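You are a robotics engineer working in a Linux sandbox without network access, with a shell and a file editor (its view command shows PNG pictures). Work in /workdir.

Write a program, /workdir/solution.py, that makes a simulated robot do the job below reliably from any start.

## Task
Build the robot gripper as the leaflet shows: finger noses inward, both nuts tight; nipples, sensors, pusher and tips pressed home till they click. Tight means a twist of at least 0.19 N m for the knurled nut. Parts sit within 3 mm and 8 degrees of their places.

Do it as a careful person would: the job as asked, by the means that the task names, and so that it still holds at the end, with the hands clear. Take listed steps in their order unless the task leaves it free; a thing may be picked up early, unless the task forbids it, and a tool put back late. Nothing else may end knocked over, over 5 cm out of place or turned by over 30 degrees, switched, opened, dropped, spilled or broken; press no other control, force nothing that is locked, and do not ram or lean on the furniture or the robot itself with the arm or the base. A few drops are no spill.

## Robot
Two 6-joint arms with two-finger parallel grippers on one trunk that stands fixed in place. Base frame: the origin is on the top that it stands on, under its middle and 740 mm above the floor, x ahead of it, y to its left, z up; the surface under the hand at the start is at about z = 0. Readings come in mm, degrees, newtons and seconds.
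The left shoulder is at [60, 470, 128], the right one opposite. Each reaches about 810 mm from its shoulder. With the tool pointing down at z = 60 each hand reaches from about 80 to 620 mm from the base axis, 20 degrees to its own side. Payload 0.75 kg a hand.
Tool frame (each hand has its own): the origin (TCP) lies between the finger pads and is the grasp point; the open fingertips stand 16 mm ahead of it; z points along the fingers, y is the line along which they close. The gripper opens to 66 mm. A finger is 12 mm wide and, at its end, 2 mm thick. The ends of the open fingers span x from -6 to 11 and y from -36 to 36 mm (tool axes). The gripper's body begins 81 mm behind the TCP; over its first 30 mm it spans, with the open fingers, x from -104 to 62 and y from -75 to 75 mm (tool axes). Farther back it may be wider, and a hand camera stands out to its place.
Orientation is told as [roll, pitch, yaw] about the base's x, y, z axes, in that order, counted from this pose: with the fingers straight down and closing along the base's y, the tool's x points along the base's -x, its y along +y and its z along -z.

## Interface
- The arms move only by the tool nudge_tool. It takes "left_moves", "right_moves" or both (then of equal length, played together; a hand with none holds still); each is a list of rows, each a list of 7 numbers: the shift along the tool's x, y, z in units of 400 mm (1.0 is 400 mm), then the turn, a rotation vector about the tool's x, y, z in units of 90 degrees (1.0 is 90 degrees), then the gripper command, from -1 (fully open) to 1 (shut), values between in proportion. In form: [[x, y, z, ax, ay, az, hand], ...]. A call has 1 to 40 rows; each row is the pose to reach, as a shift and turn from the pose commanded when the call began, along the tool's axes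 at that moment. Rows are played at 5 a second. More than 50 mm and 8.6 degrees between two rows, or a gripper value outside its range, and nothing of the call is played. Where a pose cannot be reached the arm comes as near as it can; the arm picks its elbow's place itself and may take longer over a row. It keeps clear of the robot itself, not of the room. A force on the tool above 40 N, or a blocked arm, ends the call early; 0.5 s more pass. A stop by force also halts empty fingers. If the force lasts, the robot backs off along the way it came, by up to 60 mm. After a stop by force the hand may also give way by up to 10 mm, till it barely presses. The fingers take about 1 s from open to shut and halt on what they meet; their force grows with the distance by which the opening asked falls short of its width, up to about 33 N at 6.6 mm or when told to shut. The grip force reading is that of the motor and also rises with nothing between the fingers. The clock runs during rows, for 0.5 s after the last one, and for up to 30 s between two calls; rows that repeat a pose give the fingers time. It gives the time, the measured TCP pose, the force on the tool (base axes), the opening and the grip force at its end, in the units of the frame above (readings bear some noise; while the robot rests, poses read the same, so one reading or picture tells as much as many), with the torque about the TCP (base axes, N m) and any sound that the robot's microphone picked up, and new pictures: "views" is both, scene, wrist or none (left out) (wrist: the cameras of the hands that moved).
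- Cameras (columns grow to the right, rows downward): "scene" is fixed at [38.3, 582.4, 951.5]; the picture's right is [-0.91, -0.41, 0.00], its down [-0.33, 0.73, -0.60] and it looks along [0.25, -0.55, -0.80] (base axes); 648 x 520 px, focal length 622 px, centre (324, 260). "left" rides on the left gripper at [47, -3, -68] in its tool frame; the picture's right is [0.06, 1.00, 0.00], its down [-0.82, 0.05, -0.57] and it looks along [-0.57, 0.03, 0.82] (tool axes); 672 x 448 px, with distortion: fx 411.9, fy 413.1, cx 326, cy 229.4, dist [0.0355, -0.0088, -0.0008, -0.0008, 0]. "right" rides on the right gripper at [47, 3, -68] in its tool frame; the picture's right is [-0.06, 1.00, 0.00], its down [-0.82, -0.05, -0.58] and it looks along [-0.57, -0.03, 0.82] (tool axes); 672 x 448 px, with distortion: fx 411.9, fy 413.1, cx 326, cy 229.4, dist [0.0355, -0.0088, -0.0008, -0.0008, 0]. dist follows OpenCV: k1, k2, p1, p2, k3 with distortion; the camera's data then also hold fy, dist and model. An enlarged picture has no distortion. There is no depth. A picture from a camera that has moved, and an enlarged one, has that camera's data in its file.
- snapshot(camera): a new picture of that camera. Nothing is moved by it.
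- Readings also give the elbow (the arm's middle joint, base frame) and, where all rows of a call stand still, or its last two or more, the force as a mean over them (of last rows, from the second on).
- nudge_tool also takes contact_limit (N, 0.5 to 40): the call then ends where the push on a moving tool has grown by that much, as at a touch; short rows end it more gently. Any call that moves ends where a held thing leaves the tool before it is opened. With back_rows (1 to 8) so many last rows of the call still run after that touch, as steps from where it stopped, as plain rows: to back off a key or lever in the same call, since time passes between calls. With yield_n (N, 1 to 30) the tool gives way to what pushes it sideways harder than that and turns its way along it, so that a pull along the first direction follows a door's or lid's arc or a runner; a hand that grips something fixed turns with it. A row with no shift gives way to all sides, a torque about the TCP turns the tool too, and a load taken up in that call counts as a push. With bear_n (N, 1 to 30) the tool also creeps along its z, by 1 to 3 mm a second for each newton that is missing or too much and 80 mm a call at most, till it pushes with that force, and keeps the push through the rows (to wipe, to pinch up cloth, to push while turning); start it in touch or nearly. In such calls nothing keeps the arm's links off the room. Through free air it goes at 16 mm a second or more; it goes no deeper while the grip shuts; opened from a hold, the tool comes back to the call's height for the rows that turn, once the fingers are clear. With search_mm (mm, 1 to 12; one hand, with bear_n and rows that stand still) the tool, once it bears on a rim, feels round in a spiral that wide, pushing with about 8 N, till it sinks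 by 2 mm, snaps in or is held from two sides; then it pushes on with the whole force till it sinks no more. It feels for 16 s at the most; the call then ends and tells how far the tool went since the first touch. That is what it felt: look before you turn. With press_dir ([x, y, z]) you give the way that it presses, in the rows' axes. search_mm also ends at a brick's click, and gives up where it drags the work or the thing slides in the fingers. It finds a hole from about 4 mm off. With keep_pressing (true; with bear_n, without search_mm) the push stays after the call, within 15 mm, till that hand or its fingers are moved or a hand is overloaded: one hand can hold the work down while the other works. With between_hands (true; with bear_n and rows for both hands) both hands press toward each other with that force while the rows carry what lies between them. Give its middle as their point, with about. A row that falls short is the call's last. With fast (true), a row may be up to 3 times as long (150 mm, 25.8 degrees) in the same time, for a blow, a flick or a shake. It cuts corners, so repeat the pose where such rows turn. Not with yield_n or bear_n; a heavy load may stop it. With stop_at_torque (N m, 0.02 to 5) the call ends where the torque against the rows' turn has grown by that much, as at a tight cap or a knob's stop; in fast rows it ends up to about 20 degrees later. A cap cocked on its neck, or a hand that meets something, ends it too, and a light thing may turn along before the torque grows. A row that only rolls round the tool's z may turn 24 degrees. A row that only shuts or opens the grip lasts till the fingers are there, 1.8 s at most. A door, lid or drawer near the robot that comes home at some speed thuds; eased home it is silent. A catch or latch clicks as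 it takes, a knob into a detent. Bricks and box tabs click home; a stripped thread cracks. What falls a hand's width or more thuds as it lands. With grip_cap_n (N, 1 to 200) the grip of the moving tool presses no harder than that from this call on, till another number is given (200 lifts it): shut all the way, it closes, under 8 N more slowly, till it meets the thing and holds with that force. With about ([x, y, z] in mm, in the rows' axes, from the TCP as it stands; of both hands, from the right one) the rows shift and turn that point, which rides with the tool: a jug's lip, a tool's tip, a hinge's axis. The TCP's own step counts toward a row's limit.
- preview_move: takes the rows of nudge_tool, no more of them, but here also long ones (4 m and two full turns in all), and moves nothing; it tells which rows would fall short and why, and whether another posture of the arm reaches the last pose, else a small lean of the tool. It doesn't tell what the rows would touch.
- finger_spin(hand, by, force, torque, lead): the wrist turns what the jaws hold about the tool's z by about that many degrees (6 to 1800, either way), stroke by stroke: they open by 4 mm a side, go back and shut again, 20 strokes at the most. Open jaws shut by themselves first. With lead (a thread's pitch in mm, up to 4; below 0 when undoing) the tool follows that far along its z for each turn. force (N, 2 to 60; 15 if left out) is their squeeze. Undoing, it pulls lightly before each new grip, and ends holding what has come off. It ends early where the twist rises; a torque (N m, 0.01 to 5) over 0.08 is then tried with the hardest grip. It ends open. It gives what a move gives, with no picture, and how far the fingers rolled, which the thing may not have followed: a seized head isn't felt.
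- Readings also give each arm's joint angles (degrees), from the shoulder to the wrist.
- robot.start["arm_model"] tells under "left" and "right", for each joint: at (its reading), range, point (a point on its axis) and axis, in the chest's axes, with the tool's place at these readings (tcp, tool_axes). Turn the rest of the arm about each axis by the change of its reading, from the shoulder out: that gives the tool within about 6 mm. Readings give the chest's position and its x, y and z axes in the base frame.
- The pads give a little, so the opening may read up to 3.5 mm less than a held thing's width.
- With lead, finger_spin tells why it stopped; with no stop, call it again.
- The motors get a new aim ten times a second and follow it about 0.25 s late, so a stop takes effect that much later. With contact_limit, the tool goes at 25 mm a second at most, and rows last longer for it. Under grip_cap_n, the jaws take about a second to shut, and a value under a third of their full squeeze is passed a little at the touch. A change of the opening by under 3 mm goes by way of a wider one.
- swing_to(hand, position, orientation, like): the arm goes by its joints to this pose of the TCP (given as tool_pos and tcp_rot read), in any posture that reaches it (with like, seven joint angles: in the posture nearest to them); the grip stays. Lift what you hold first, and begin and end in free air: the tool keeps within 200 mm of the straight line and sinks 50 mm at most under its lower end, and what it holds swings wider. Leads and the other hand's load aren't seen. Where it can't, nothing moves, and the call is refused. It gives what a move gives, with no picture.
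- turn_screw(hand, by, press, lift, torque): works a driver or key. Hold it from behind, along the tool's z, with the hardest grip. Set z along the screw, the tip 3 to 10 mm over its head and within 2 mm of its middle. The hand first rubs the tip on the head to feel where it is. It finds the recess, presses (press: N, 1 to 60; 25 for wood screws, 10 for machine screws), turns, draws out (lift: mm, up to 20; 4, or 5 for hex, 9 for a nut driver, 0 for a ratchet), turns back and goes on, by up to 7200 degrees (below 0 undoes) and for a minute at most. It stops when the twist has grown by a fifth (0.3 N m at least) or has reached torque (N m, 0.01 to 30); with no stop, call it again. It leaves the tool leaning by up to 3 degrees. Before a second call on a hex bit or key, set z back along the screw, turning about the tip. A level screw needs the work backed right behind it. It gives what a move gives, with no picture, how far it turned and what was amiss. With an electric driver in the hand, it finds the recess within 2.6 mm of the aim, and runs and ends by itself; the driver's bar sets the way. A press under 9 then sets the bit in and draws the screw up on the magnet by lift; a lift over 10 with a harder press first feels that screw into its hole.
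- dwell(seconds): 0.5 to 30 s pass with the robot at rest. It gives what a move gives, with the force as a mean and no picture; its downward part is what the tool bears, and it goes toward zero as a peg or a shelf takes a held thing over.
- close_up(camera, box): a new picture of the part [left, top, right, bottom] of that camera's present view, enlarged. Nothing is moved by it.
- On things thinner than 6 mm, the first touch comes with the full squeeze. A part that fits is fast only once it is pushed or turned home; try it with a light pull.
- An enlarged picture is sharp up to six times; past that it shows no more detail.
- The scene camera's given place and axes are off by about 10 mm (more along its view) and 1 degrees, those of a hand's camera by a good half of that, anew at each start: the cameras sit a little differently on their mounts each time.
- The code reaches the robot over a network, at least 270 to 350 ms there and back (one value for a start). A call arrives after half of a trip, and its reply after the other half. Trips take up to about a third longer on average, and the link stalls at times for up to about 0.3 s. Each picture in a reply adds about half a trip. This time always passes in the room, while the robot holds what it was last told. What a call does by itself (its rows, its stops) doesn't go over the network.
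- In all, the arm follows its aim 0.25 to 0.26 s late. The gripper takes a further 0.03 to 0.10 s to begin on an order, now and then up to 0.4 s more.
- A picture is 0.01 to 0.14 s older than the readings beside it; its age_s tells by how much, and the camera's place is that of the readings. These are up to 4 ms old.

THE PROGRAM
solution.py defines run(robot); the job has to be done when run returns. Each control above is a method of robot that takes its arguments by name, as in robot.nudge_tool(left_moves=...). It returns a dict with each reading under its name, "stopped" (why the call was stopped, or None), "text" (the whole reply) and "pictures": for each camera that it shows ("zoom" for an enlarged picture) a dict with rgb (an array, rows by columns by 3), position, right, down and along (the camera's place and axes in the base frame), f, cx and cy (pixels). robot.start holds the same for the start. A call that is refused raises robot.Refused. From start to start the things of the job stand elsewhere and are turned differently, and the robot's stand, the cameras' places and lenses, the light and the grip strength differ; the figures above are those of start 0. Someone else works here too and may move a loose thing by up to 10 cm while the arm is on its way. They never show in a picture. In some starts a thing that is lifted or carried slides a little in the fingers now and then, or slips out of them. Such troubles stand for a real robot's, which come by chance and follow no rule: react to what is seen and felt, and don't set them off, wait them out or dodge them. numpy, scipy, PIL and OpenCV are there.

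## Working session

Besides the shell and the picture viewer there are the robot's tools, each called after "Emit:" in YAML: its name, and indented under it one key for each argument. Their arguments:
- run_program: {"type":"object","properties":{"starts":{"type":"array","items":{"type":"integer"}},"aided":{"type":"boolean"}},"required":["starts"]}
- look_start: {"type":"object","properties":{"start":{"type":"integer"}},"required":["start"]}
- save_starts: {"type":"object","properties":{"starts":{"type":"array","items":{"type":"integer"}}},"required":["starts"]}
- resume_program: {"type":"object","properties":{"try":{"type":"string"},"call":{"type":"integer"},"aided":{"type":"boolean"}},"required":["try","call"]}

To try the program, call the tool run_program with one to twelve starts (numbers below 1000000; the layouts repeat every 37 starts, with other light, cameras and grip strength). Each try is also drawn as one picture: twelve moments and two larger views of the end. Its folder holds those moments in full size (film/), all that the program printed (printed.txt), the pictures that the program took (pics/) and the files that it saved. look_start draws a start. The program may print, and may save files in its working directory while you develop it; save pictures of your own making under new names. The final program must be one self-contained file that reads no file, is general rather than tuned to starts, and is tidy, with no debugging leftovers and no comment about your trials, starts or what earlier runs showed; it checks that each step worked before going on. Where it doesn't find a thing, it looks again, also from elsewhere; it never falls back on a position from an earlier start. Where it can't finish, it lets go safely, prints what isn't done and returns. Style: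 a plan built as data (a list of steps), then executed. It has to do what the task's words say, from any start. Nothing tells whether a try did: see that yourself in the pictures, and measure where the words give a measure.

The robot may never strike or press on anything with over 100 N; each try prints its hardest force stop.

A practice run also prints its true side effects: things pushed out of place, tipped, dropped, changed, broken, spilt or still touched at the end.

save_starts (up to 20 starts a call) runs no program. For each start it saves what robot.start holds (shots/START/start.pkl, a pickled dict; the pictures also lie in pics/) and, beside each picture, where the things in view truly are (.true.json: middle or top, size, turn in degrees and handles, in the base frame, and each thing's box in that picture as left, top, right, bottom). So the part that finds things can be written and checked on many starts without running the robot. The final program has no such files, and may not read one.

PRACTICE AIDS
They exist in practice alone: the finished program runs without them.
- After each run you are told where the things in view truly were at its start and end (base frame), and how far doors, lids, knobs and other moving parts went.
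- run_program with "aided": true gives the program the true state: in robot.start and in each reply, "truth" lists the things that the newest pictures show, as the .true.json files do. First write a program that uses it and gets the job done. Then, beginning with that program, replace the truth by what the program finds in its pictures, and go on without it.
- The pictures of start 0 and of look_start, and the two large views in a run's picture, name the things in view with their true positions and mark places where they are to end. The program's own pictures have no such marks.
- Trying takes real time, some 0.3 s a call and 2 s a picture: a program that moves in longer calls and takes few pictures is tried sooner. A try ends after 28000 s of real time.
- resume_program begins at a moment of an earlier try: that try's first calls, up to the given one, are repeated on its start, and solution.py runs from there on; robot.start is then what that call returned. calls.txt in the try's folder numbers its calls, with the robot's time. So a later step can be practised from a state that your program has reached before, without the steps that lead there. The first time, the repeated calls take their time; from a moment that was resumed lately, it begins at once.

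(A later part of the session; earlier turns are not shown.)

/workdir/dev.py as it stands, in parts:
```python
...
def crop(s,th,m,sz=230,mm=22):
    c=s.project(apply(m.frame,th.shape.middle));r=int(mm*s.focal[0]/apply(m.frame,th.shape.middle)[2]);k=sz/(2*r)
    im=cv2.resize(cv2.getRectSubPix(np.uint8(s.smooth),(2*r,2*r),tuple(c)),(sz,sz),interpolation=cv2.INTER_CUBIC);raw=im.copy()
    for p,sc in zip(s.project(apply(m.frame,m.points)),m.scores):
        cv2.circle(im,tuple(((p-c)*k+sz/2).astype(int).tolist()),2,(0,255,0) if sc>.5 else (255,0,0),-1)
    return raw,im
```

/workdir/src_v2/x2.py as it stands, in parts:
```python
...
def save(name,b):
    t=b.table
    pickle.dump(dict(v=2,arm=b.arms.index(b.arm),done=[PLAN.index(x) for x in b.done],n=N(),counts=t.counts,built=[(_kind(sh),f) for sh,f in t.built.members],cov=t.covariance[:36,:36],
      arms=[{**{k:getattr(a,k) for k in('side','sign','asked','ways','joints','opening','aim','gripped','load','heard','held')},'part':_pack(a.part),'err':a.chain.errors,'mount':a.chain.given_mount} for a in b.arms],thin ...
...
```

```bash
cd /workdir && cmp solution.py final_v2.py && wc -l solution.py && ls runs | tail -12 && ls runs/072_start600 runs/072_start600/film && tail -40 runs/072_start600/printed.txt
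```

```text
2298 solution.py
070_start78
071_start78
072_start1000
072_start1100
072_start200
072_start300
072_start400
072_start500
072_start600
072_start700
072_start800
072_start900
runs/072_start600:
calls.txt
film
film.png
pics
printed.txt
solution.py

runs/072_start600/film:
00_0s.png
01_36s.png
02_86s.png
03_110s.png
04_186s.png
05_260s.png
06_365s.png
07_502s.png
08_692s.png
09_813s.png
10_955s.png
11_1116s.png
mount housing: the part slipped out of the fingers
mount housing: no housing is there to be taken
mount housing: no housing is there to be taken
mount housing: no housing is there to be taken
mount housing: no housing is there to be taken
Not done: mount housing, mount piston, mount guide, mount slide, mount slide, mount cover, mount pusher, mount nut, tighten nut, mount nut, tighten nut, mount finger, mount finger, mount tip, mount tip
```

View /workdir/runs/072_start600/film.png

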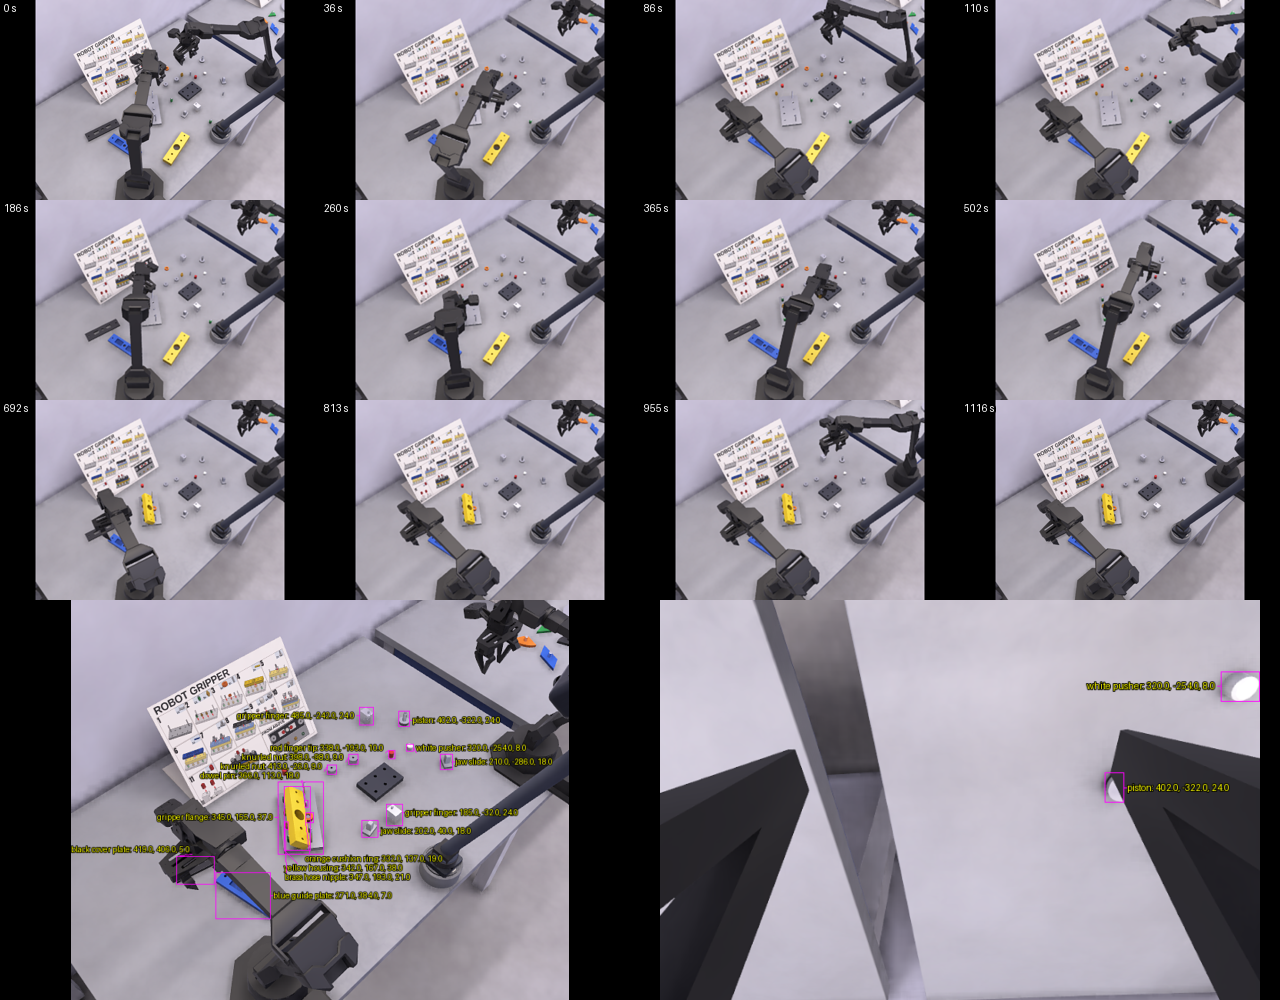

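```bash
cd /workdir && python3 - <<'E'
from PIL import Image
import glob
ims=[]
for s in (200,300,400,500,700,800,900,1000,1100):
    f=sorted(glob.glob(f'runs/072_start{s}/film/11_*'))[0]
    im=Image.open(f); print(s,im.size, len(glob.glob(f'runs/072_start{s}/pics/*.png')), sorted(glob.glob(f'runs/072_start{s}/pics/*.png'))[-3:])
E
for s in 200 300 400 500 700 800 900 1000 1100; do echo == $s; cat runs/072_start$s/printed.txt; done; cat upics.py
```

```text
200 (640, 400) 194 ['runs/072_start200/pics/986_left.png', 'runs/072_start200/pics/993_left.png', 'runs/072_start200/pics/997_left.png']
300 (640, 400) 224 ['runs/072_start300/pics/990_right.png', 'runs/072_start300/pics/993_right.png', 'runs/072_start300/pics/998_right.png']
400 (640, 400) 237 ['runs/072_start400/pics/991_left.png', 'runs/072_start400/pics/994_left.png', 'runs/072_start400/pics/998_right.png']
500 (640, 400) 181 ['runs/072_start500/pics/989_right.png', 'runs/072_start500/pics/995_right.png', 'runs/072_start500/pics/998_right.png']
700 (640, 400) 215 ['runs/072_start700/pics/867_left.png', 'runs/072_start700/pics/868_left.png', 'runs/072_start700/pics/877_left.png']
800 (640, 400) 199 ['runs/072_start800/pics/834_right.png', 'runs/072_start800/pics/836_right.png', 'runs/072_start800/pics/844_right.png']
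900 (640, 400) 188 ['runs/072_start900/pics/797_right.png', 'runs/072_start900/pics/802_right.png', 'runs/072_start900/pics/805_right.png']
1000 (640, 400) 226 ['runs/072_start1000/pics/939_left.png', 'runs/072_start1000/pics/940_left.png', 'runs/072_start1000/pics/950_left.png']
1100 (640, 400) 233 ['runs/072_start1100/pics/991_left.png', 'runs/072_start1100/pics/995_right.png', 'runs/072_start1100/pics/999_right.png']
== 200
mount housing: the part slipped out of the fingers
tighten nut: twist of 0.34 N m
tighten nut: twist of 0.32 N m
The gripper is built.
== 300
tighten nut: twist of 0.32 N m
tighten nut: twist of 0.34 N m
The gripper is built.
== 400
mount ring: the fingers missed the ring
mount nut: the part slipped out of the fingers
tighten nut: twist of 0.36 N m
tighten nut: twist of 0.33 N m
The gripper is built.
== 500
tighten nut: twist of 0.35 N m
tighten nut: twist of 0.33 N m
The gripper is built.
== 700
tighten nut: twist of 0.35 N m
tighten nut: twist of 0.33 N m
The gripper is built.
== 800
tighten nut: twist of 0.31 N m
tighten nut: twist of 0.34 N m
mount tip: the fingers missed the tip
The gripper is built.
== 900
tighten nut: twist of 0.34 N m
tighten nut: twist of 0.33 N m
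The gripper is built.
== 1000
tighten nut: twist of 0.31 N m
tighten nut: twist of 0.31 N m
The gripper is built.
== 1100
mount piston: the piston is not where it was
tighten nut: twist of 0.37 N m
tighten nut: twist of 0.35 N m
mount finger: the part slipped out of the fingers
mount finger: the finger is not where it was
The gripper is built.
from dev import *
d=sys.argv[1];lo,hi=int(sys.argv[2]),int(sys.argv[3]);ims=[]
for f in sorted(glob.glob(f'runs/{d}/pics/*.png'),key=lambda f:int(os.path.basename(f).split('_')[0])):
    n=int(os.path.basename(f).split('_')[0])
    if lo<=n<=hi:
        im=np.array(Image.open(f).convert('RGB'));cv2.putText(im,str(n),(5,440),0,1,(255,255,0),2);ims.append(im)
cols=2 if len(ims)<=4 else 3 if len(ims)<=9 else 4 if len(ims)<=16 else 5
mont(ims[:30],'/tmp/a.png',cols,float(sys.argv[4]) if len(sys.argv)>4 else min(0.8,2.3/cols))
```

```bash
cd /workdir && python3 - <<'E'
from PIL import Image, ImageDraw
import glob,os
import numpy as np
S=(200,300,400,500,700,800,900,1000,1100)
out=Image.new('RGB',(1500,1500))
for k,s in enumerate(S):
    f=sorted(glob.glob(f'runs/072_start{s}/film/11_*'))[0]
    im=Image.open(f).convert('RGB')
    big=Image.open(f'runs/072_start{s}/film.png').convert('RGB')
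    a=np.array(im).astype(int)
    y=(a[...,0]>1.25*a[...,2]+30)&(a[...,1]>1.2*a[...,2]+20)
    import cv2
    n,l,st,c=cv2.connectedComponentsWithStats(y.astype('uint8'))
    i=1+np.argmax(st[1:,4]); cx,cy=c[i]
    cr=im.crop((int(cx-55),int(cy-60),int(cx+55),int(cy+50))).resize((500,500),Image.LANCZOS)
    ImageDraw.Draw(cr).text((5,5),str(s),fill=(255,0,255))
    out.paste(cr,(500*(k%3),500*(k//3)))
out.save('/tmp/ends.png')
E
```

```text
(no output)
```

View /tmp/ends.png

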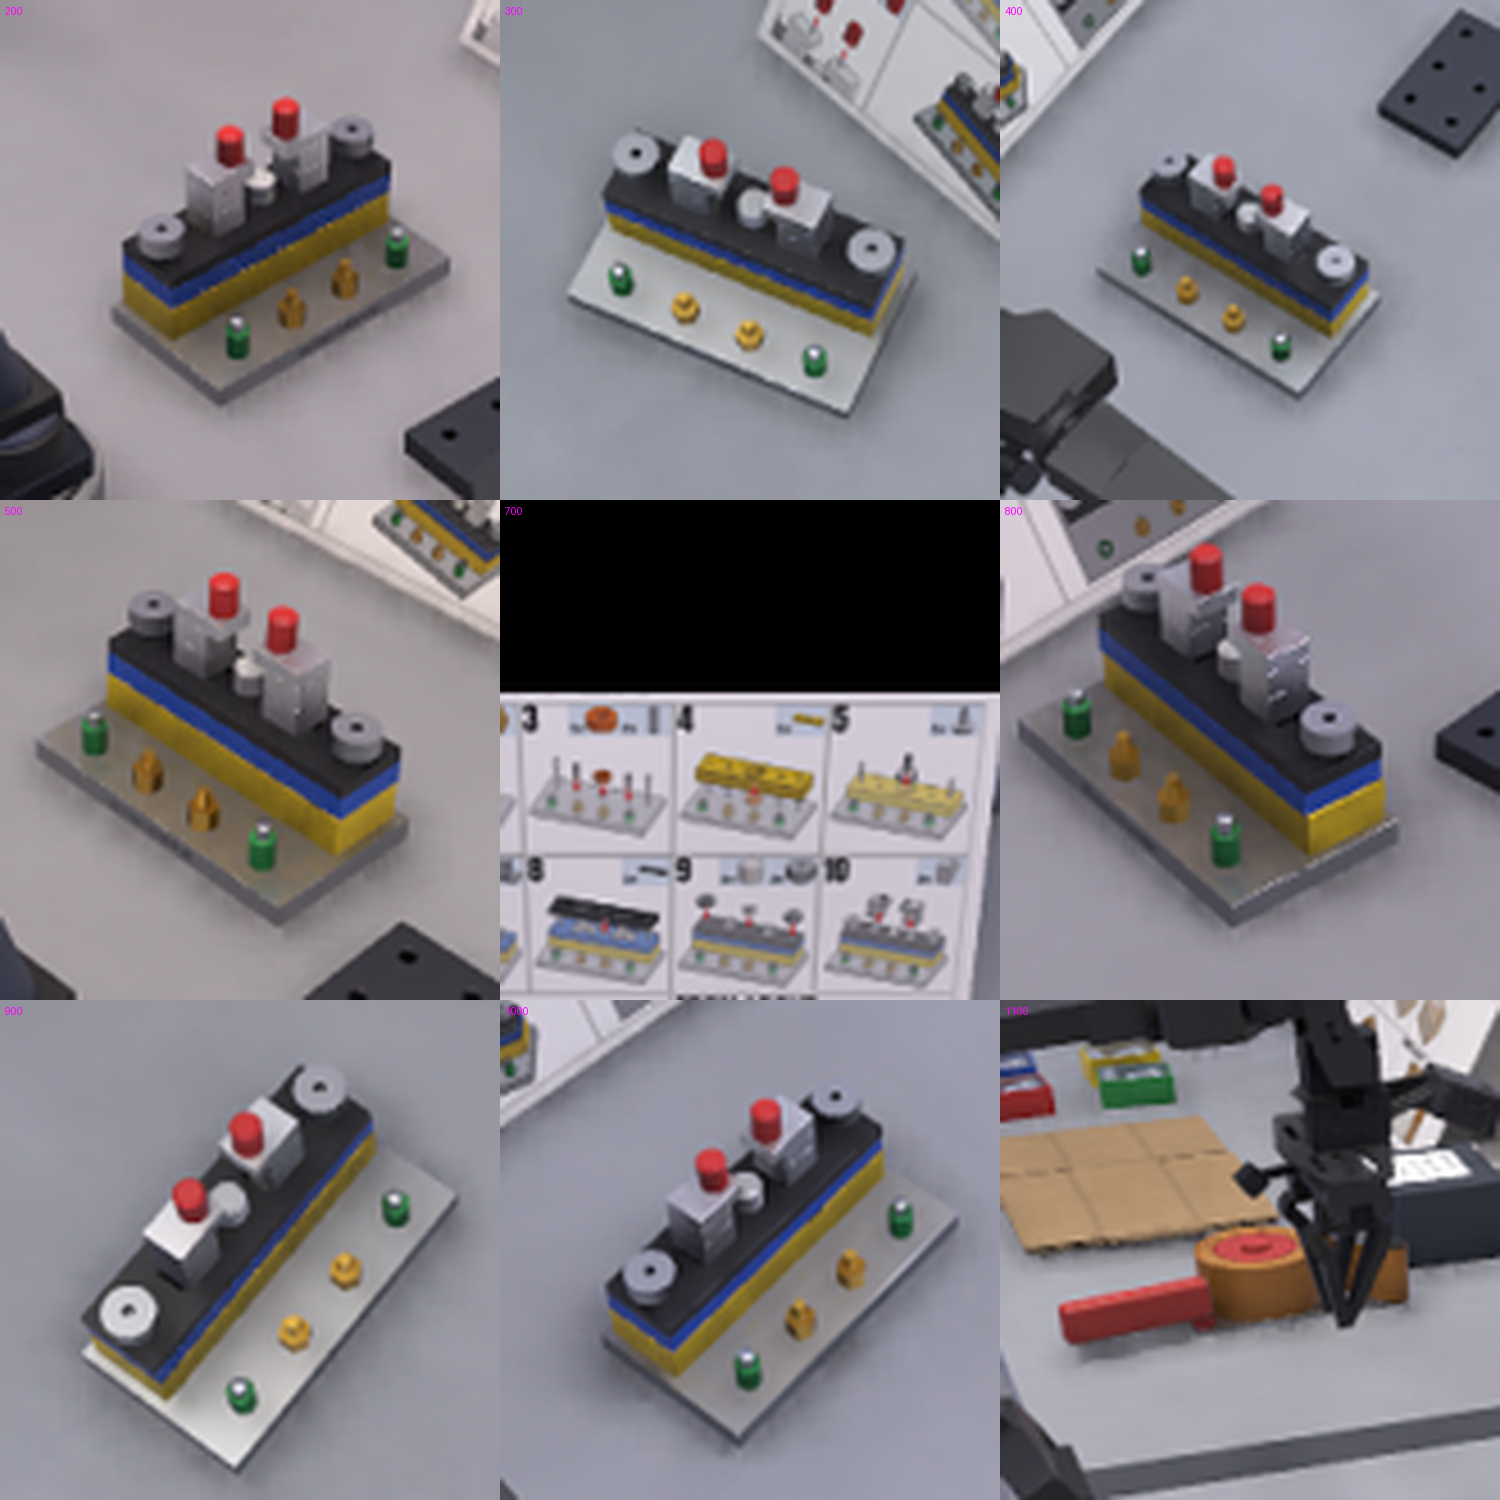

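```bash
cd /workdir && python3 - <<'E'
from PIL import Image, ImageDraw
import glob,os
out=Image.new('RGB',(1280,1600))
for k,s in enumerate((700,1100)):
    f=sorted(glob.glob(f'runs/072_start{s}/film/11_*'))[0]
    out.paste(Image.open(f).convert('RGB').resize((1280,800),Image.LANCZOS),(0,800*k))
out.save('/tmp/ends2.png')
E
grep -n -i -E "left the|leaves|thud|slip" runs/072_start600/calls.txt | head; wc -l runs/072_start600/calls.txt; sed -n 1,3p runs/072_start600/calls.txt | cut -c1-300
```

```text
580 runs/072_start600/calls.txt
1 2.0 s swing_to
2 4.2 s swing_to
3 4.6 s snapshot
```

View /tmp/ends2.png

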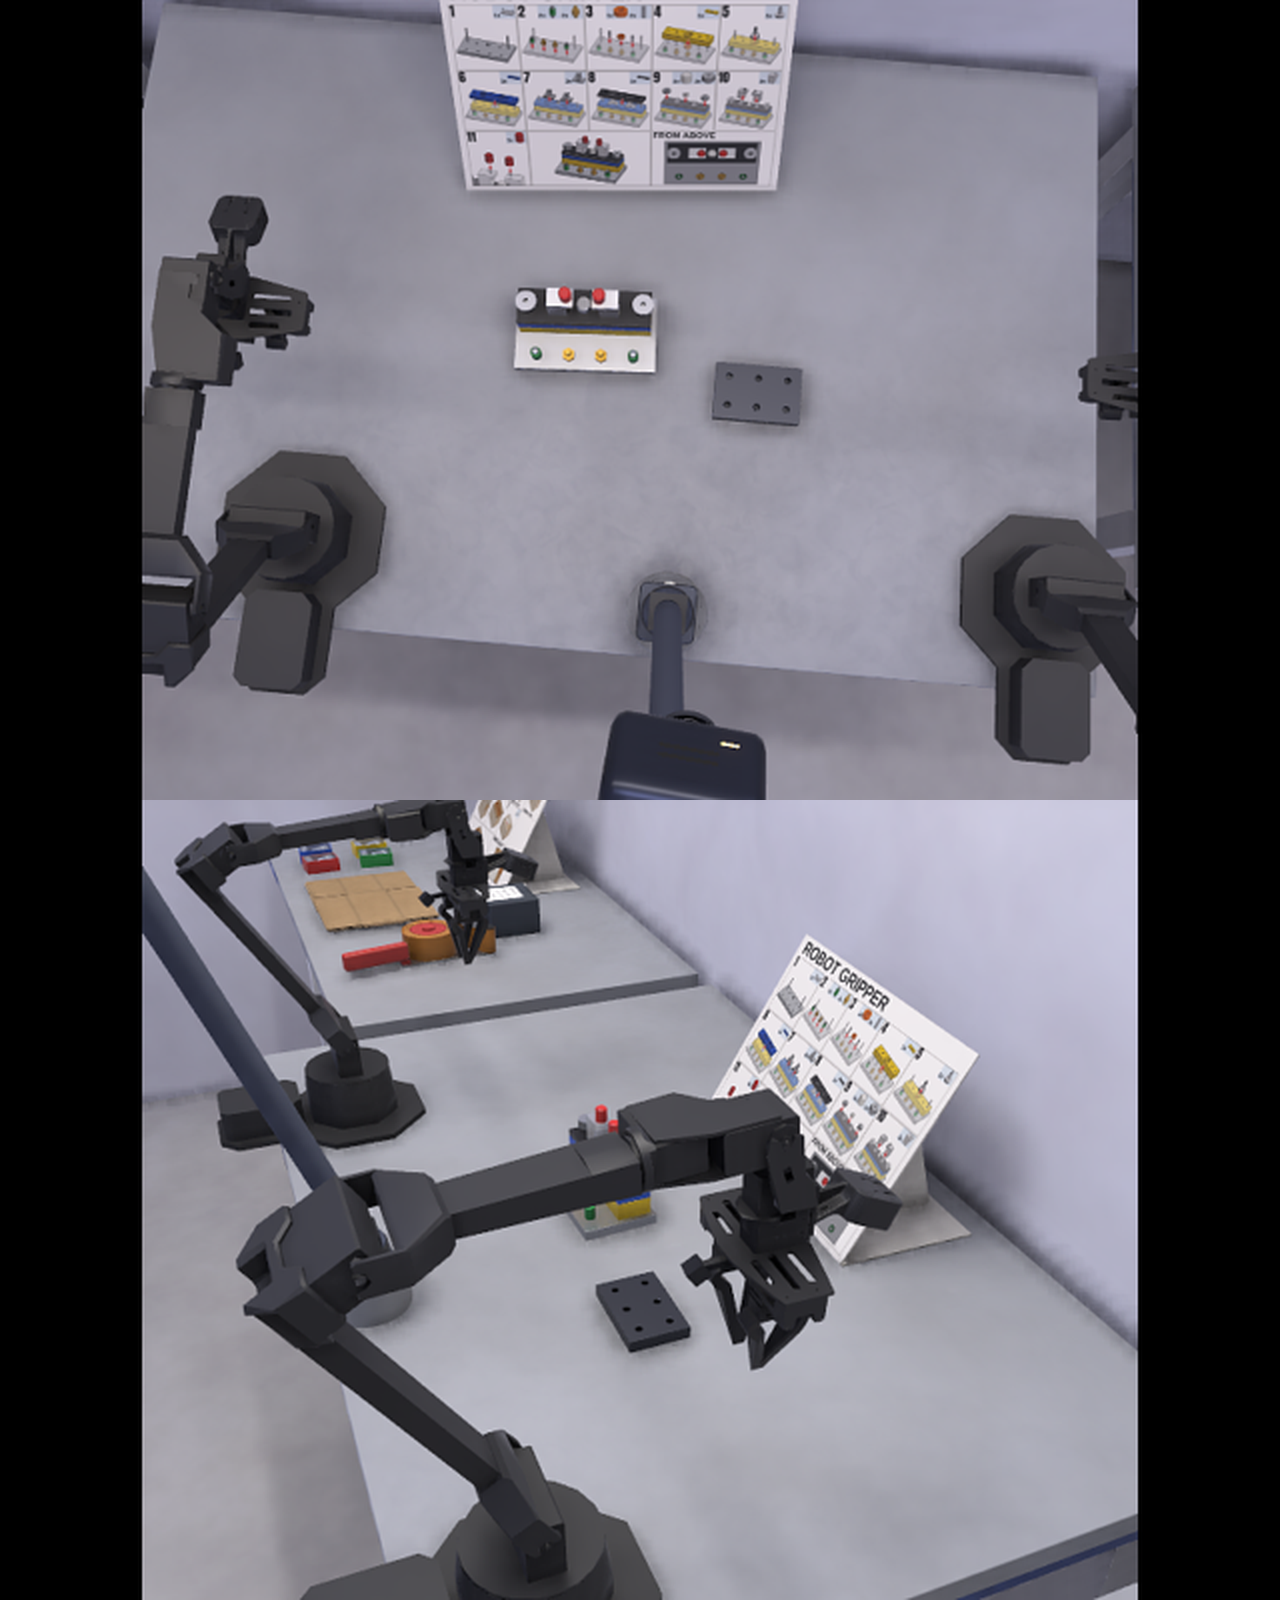

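```bash
cd /workdir && ls runs/072_start1100/pics/*.png | sed 's/.*\///' | sort -n | tail -8; python3 upics.py 072_start1100 $(ls runs/072_start1100/pics/*.png | sed 's/.*\///' | sort -n | tail -4 | head -1 | cut -d_ -f1) 5000; cp /tmp/a.png /tmp/e1100.png; ls runs/072_start600/pics/*.png | sed 's/.*\///' | sort -n | awk -F_ '$1>330' | tr '\n' ' '; sed -n 380,450p runs/072_start600/calls.txt | tr '\n' ';'
```

```text
999_right.png
1002_right.png
1009_right.png
1013_left.png
1017_left.png
1020_left.png
1021_left.png
1028_left.png
331_left.png 332_left.png 337_left.png 341_left.png 345_right.png 349_right.png 352_right.png 358_right.png 362_left.png 366_left.png 369_left.png 371_left.png 376_left.png 379_left.png 382_left.png 386_left.png 390_left.png 394_left.png 396_left.png 398_left.png 400_left.png 402_left.png 404_left.png 407_left.png 409_left.png 411_left.png 414_right.png 416_right.png 418_right.png 422_left.png 424_left.png 426_left.png 428_left.png 430_left.png 433_right.png 435_right.png 437_right.png 439_right.png 441_right.png 444_right.png 446_right.png 448_right.png 450_right.png 452_right.png 454_right.png 456_right.png 458_right.png 460_right.png 462_right.png 464_right.png 467_right.png 469_right.png 471_right.png 473_right.png 475_right.png 477_right.png 479_right.png 481_right.png 483_right.png 487_left.png 489_left.png 491_left.png 493_left.png 495_left.png 497_left.png 499_left.png 501_left.png 503_left.png 505_left.png 508_left.png 510_left.png 512_left.png 514_left.png 516_left.png 518_left.png 520_left.png 522_left.png 524_left.png 526_left.png 528_left.png 530_left.png 532_left.png 535_left.png 537_left.png 539_left.png 541_left.png 543_left.png 546_right.png 548_right.png 550_right.png 552_right.png 554_right.png 557_right.png 559_right.png 561_right.png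 563_right.png 565_right.png 567_right.png 569_right.png 571_right.png 573_right.png 575_right.png 577_right.png 579_right.png 581_right.png 584_right.png 586_right.png 588_right.png 590_right.png 592_right.png 594_right.png 596_right.png 598_right.png 600_right.png 602_right.png 605_left.png 607_left.png 610_left.png 612_left.png 614_left.png 616_left.png 618_left.png 620_left.png 622_left.png 624_left.png 626_left.png 628_left.png 630_left.png 632_left.png 380 700.5 s swing_to;381 701.6 s nudge_tool;382 704.4 s swing_to;383 705.5 s nudge_tool;384 707.8 s swing_to;385 708.9 s nudge_tool;386 710.8 s swing_to;387 713.0 s swing_to;388 714.0 s nudge_tool;389 716.8 s swing_to;390 717.9 s nudge_tool;391 719.6 s swing_to;392 720.7 s nudge_tool;393 724.7 s swing_to;394 725.8 s nudge_tool;395 727.6 s swing_to;396 728.6 s nudge_tool;397 731.0 s swing_to;398 732.1 s nudge_tool;399 734.8 s swing_to;400 735.9 s nudge_tool;401 740.5 s swing_to;402 741.6 s nudge_tool;403 744.7 s swing_to;404 745.8 s nudge_tool;405 747.5 s swing_to;406 748.6 s nudge_tool;407 750.2 s swing_to;408 751.2 s nudge_tool;409 754.5 s swing_to;410 755.5 s nudge_tool;411 757.2 s swing_to;412 758.3 s nudge_tool;413 760.4 s swing_to;414 761.4 s nudge_tool;415 763.1 s swing_to;416 764.1 s nudge_tool;417 769.3 s swing_to;418 770.3 s nudge_tool;419 773.1 s swing_to;420 774.2 s nudge_tool;421 777.7 s swing_to;422 778.8 s nudge_tool;423 781.5 s swing_to;424 782.6 s nudge_tool;425 786.2 s swing_to;426 787.3 s nudge_tool;427 790.9 s swing_to;428 791.9 s nudge_tool;429 795.0 s swing_to;430 796.0 s nudge_tool;431 799.5 s swing_to;432 800.8 s nudge_tool;433 805.3 s swing_to;434 806.4 s nudge_tool;435 809.2 s swing_to;436 810.3 s nudge_tool;437 813.0 s swing_to;438 815.4 s swing_to;439 816.5 s nudge_tool;440 818.6 s swing_to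;441 819.6 s nudge_tool;442 825.5 s swing_to;443 826.6 s nudge_tool;444 829.0 s swing_to;445 830.0 s nudge_tool;446 832.5 s swing_to;447 833.6 s nudge_tool;448 835.3 s swing_to;449 836.4 s nudge_tool;450 842.1 s swing_to;
```

View /tmp/e1100.png

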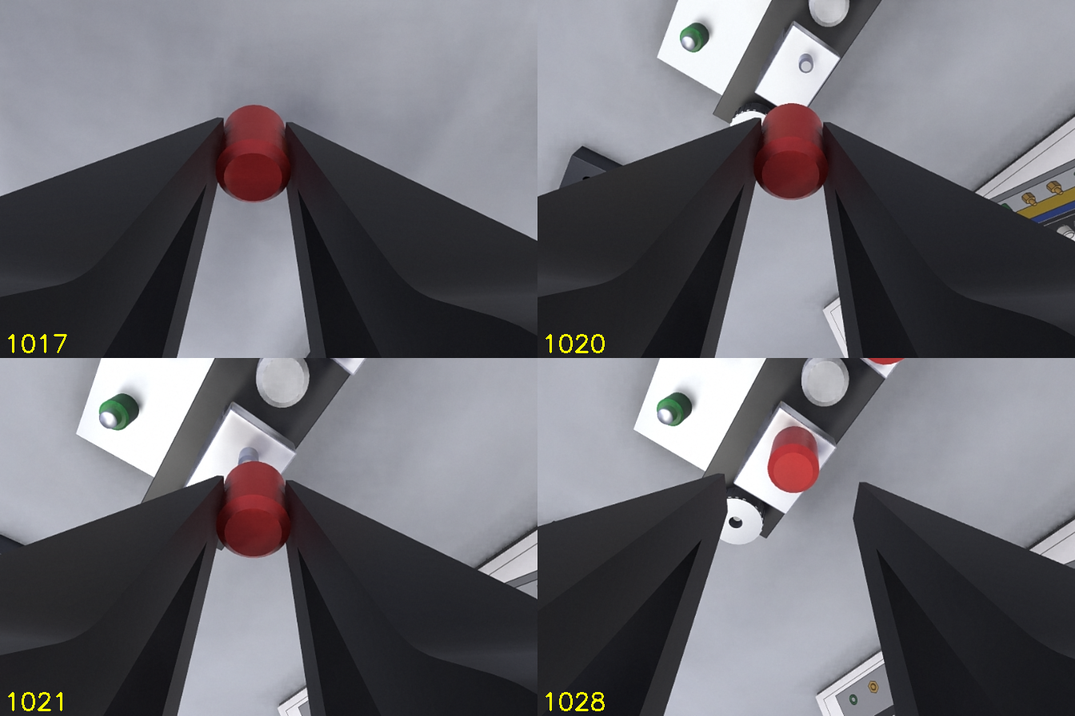

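```bash
cd /workdir && python3 upics.py 072_start1100 960 1010; cp /tmp/a.png /tmp/e1100.png; python3 upics.py 072_start600 376 404; cp /tmp/a.png /tmp/e600.png; sed -n 335,382p runs/072_start600/calls.txt | tr '\n' ';'; wc -l src/*
```

```text
335 603.6 s nudge_tool;336 605.3 s nudge_tool;337 607.1 s nudge_tool;338 610.0 s nudge_tool;339 611.7 s swing_to;340 614.1 s nudge_tool;341 616.1 s nudge_tool;342 617.6 s nudge_tool;343 619.4 s nudge_tool;344 621.3 s nudge_tool;345 624.1 s nudge_tool;346 625.9 s swing_to;347 627.0 s nudge_tool;348 629.9 s swing_to;349 631.1 s nudge_tool;350 632.6 s swing_to;351 635.2 s nudge_tool;352 637.2 s swing_to;353 638.3 s nudge_tool;354 640.4 s swing_to;355 641.5 s nudge_tool;356 644.1 s swing_to;357 645.2 s nudge_tool;358 652.3 s swing_to;359 653.4 s nudge_tool;360 656.5 s swing_to;361 657.6 s nudge_tool;362 659.5 s swing_to;363 660.6 s nudge_tool;364 665.6 s swing_to;365 666.7 s nudge_tool;366 671.4 s swing_to;367 672.5 s nudge_tool;368 674.6 s swing_to;369 676.9 s swing_to;370 678.6 s nudge_tool;371 680.7 s swing_to;372 681.8 s nudge_tool;373 685.0 s swing_to;374 686.0 s nudge_tool;375 691.0 s swing_to;376 692.4 s swing_to;377 693.5 s nudge_tool;378 695.6 s swing_to;379 696.6 s nudge_tool;380 700.5 s swing_to;381 701.6 s nudge_tool;382 704.4 s swing_to;   276 src/a_geom.py
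    95 src/b_parts.py
   250 src/c_view.py
   127 src/d_kin.py
   403 src/e_world.py
   219 src/f_arm.py
    37 src/g_survey.py
   265 src/h_plan.py
   655 src/i_job.py
    76 src/x2.py
  2403 total
```

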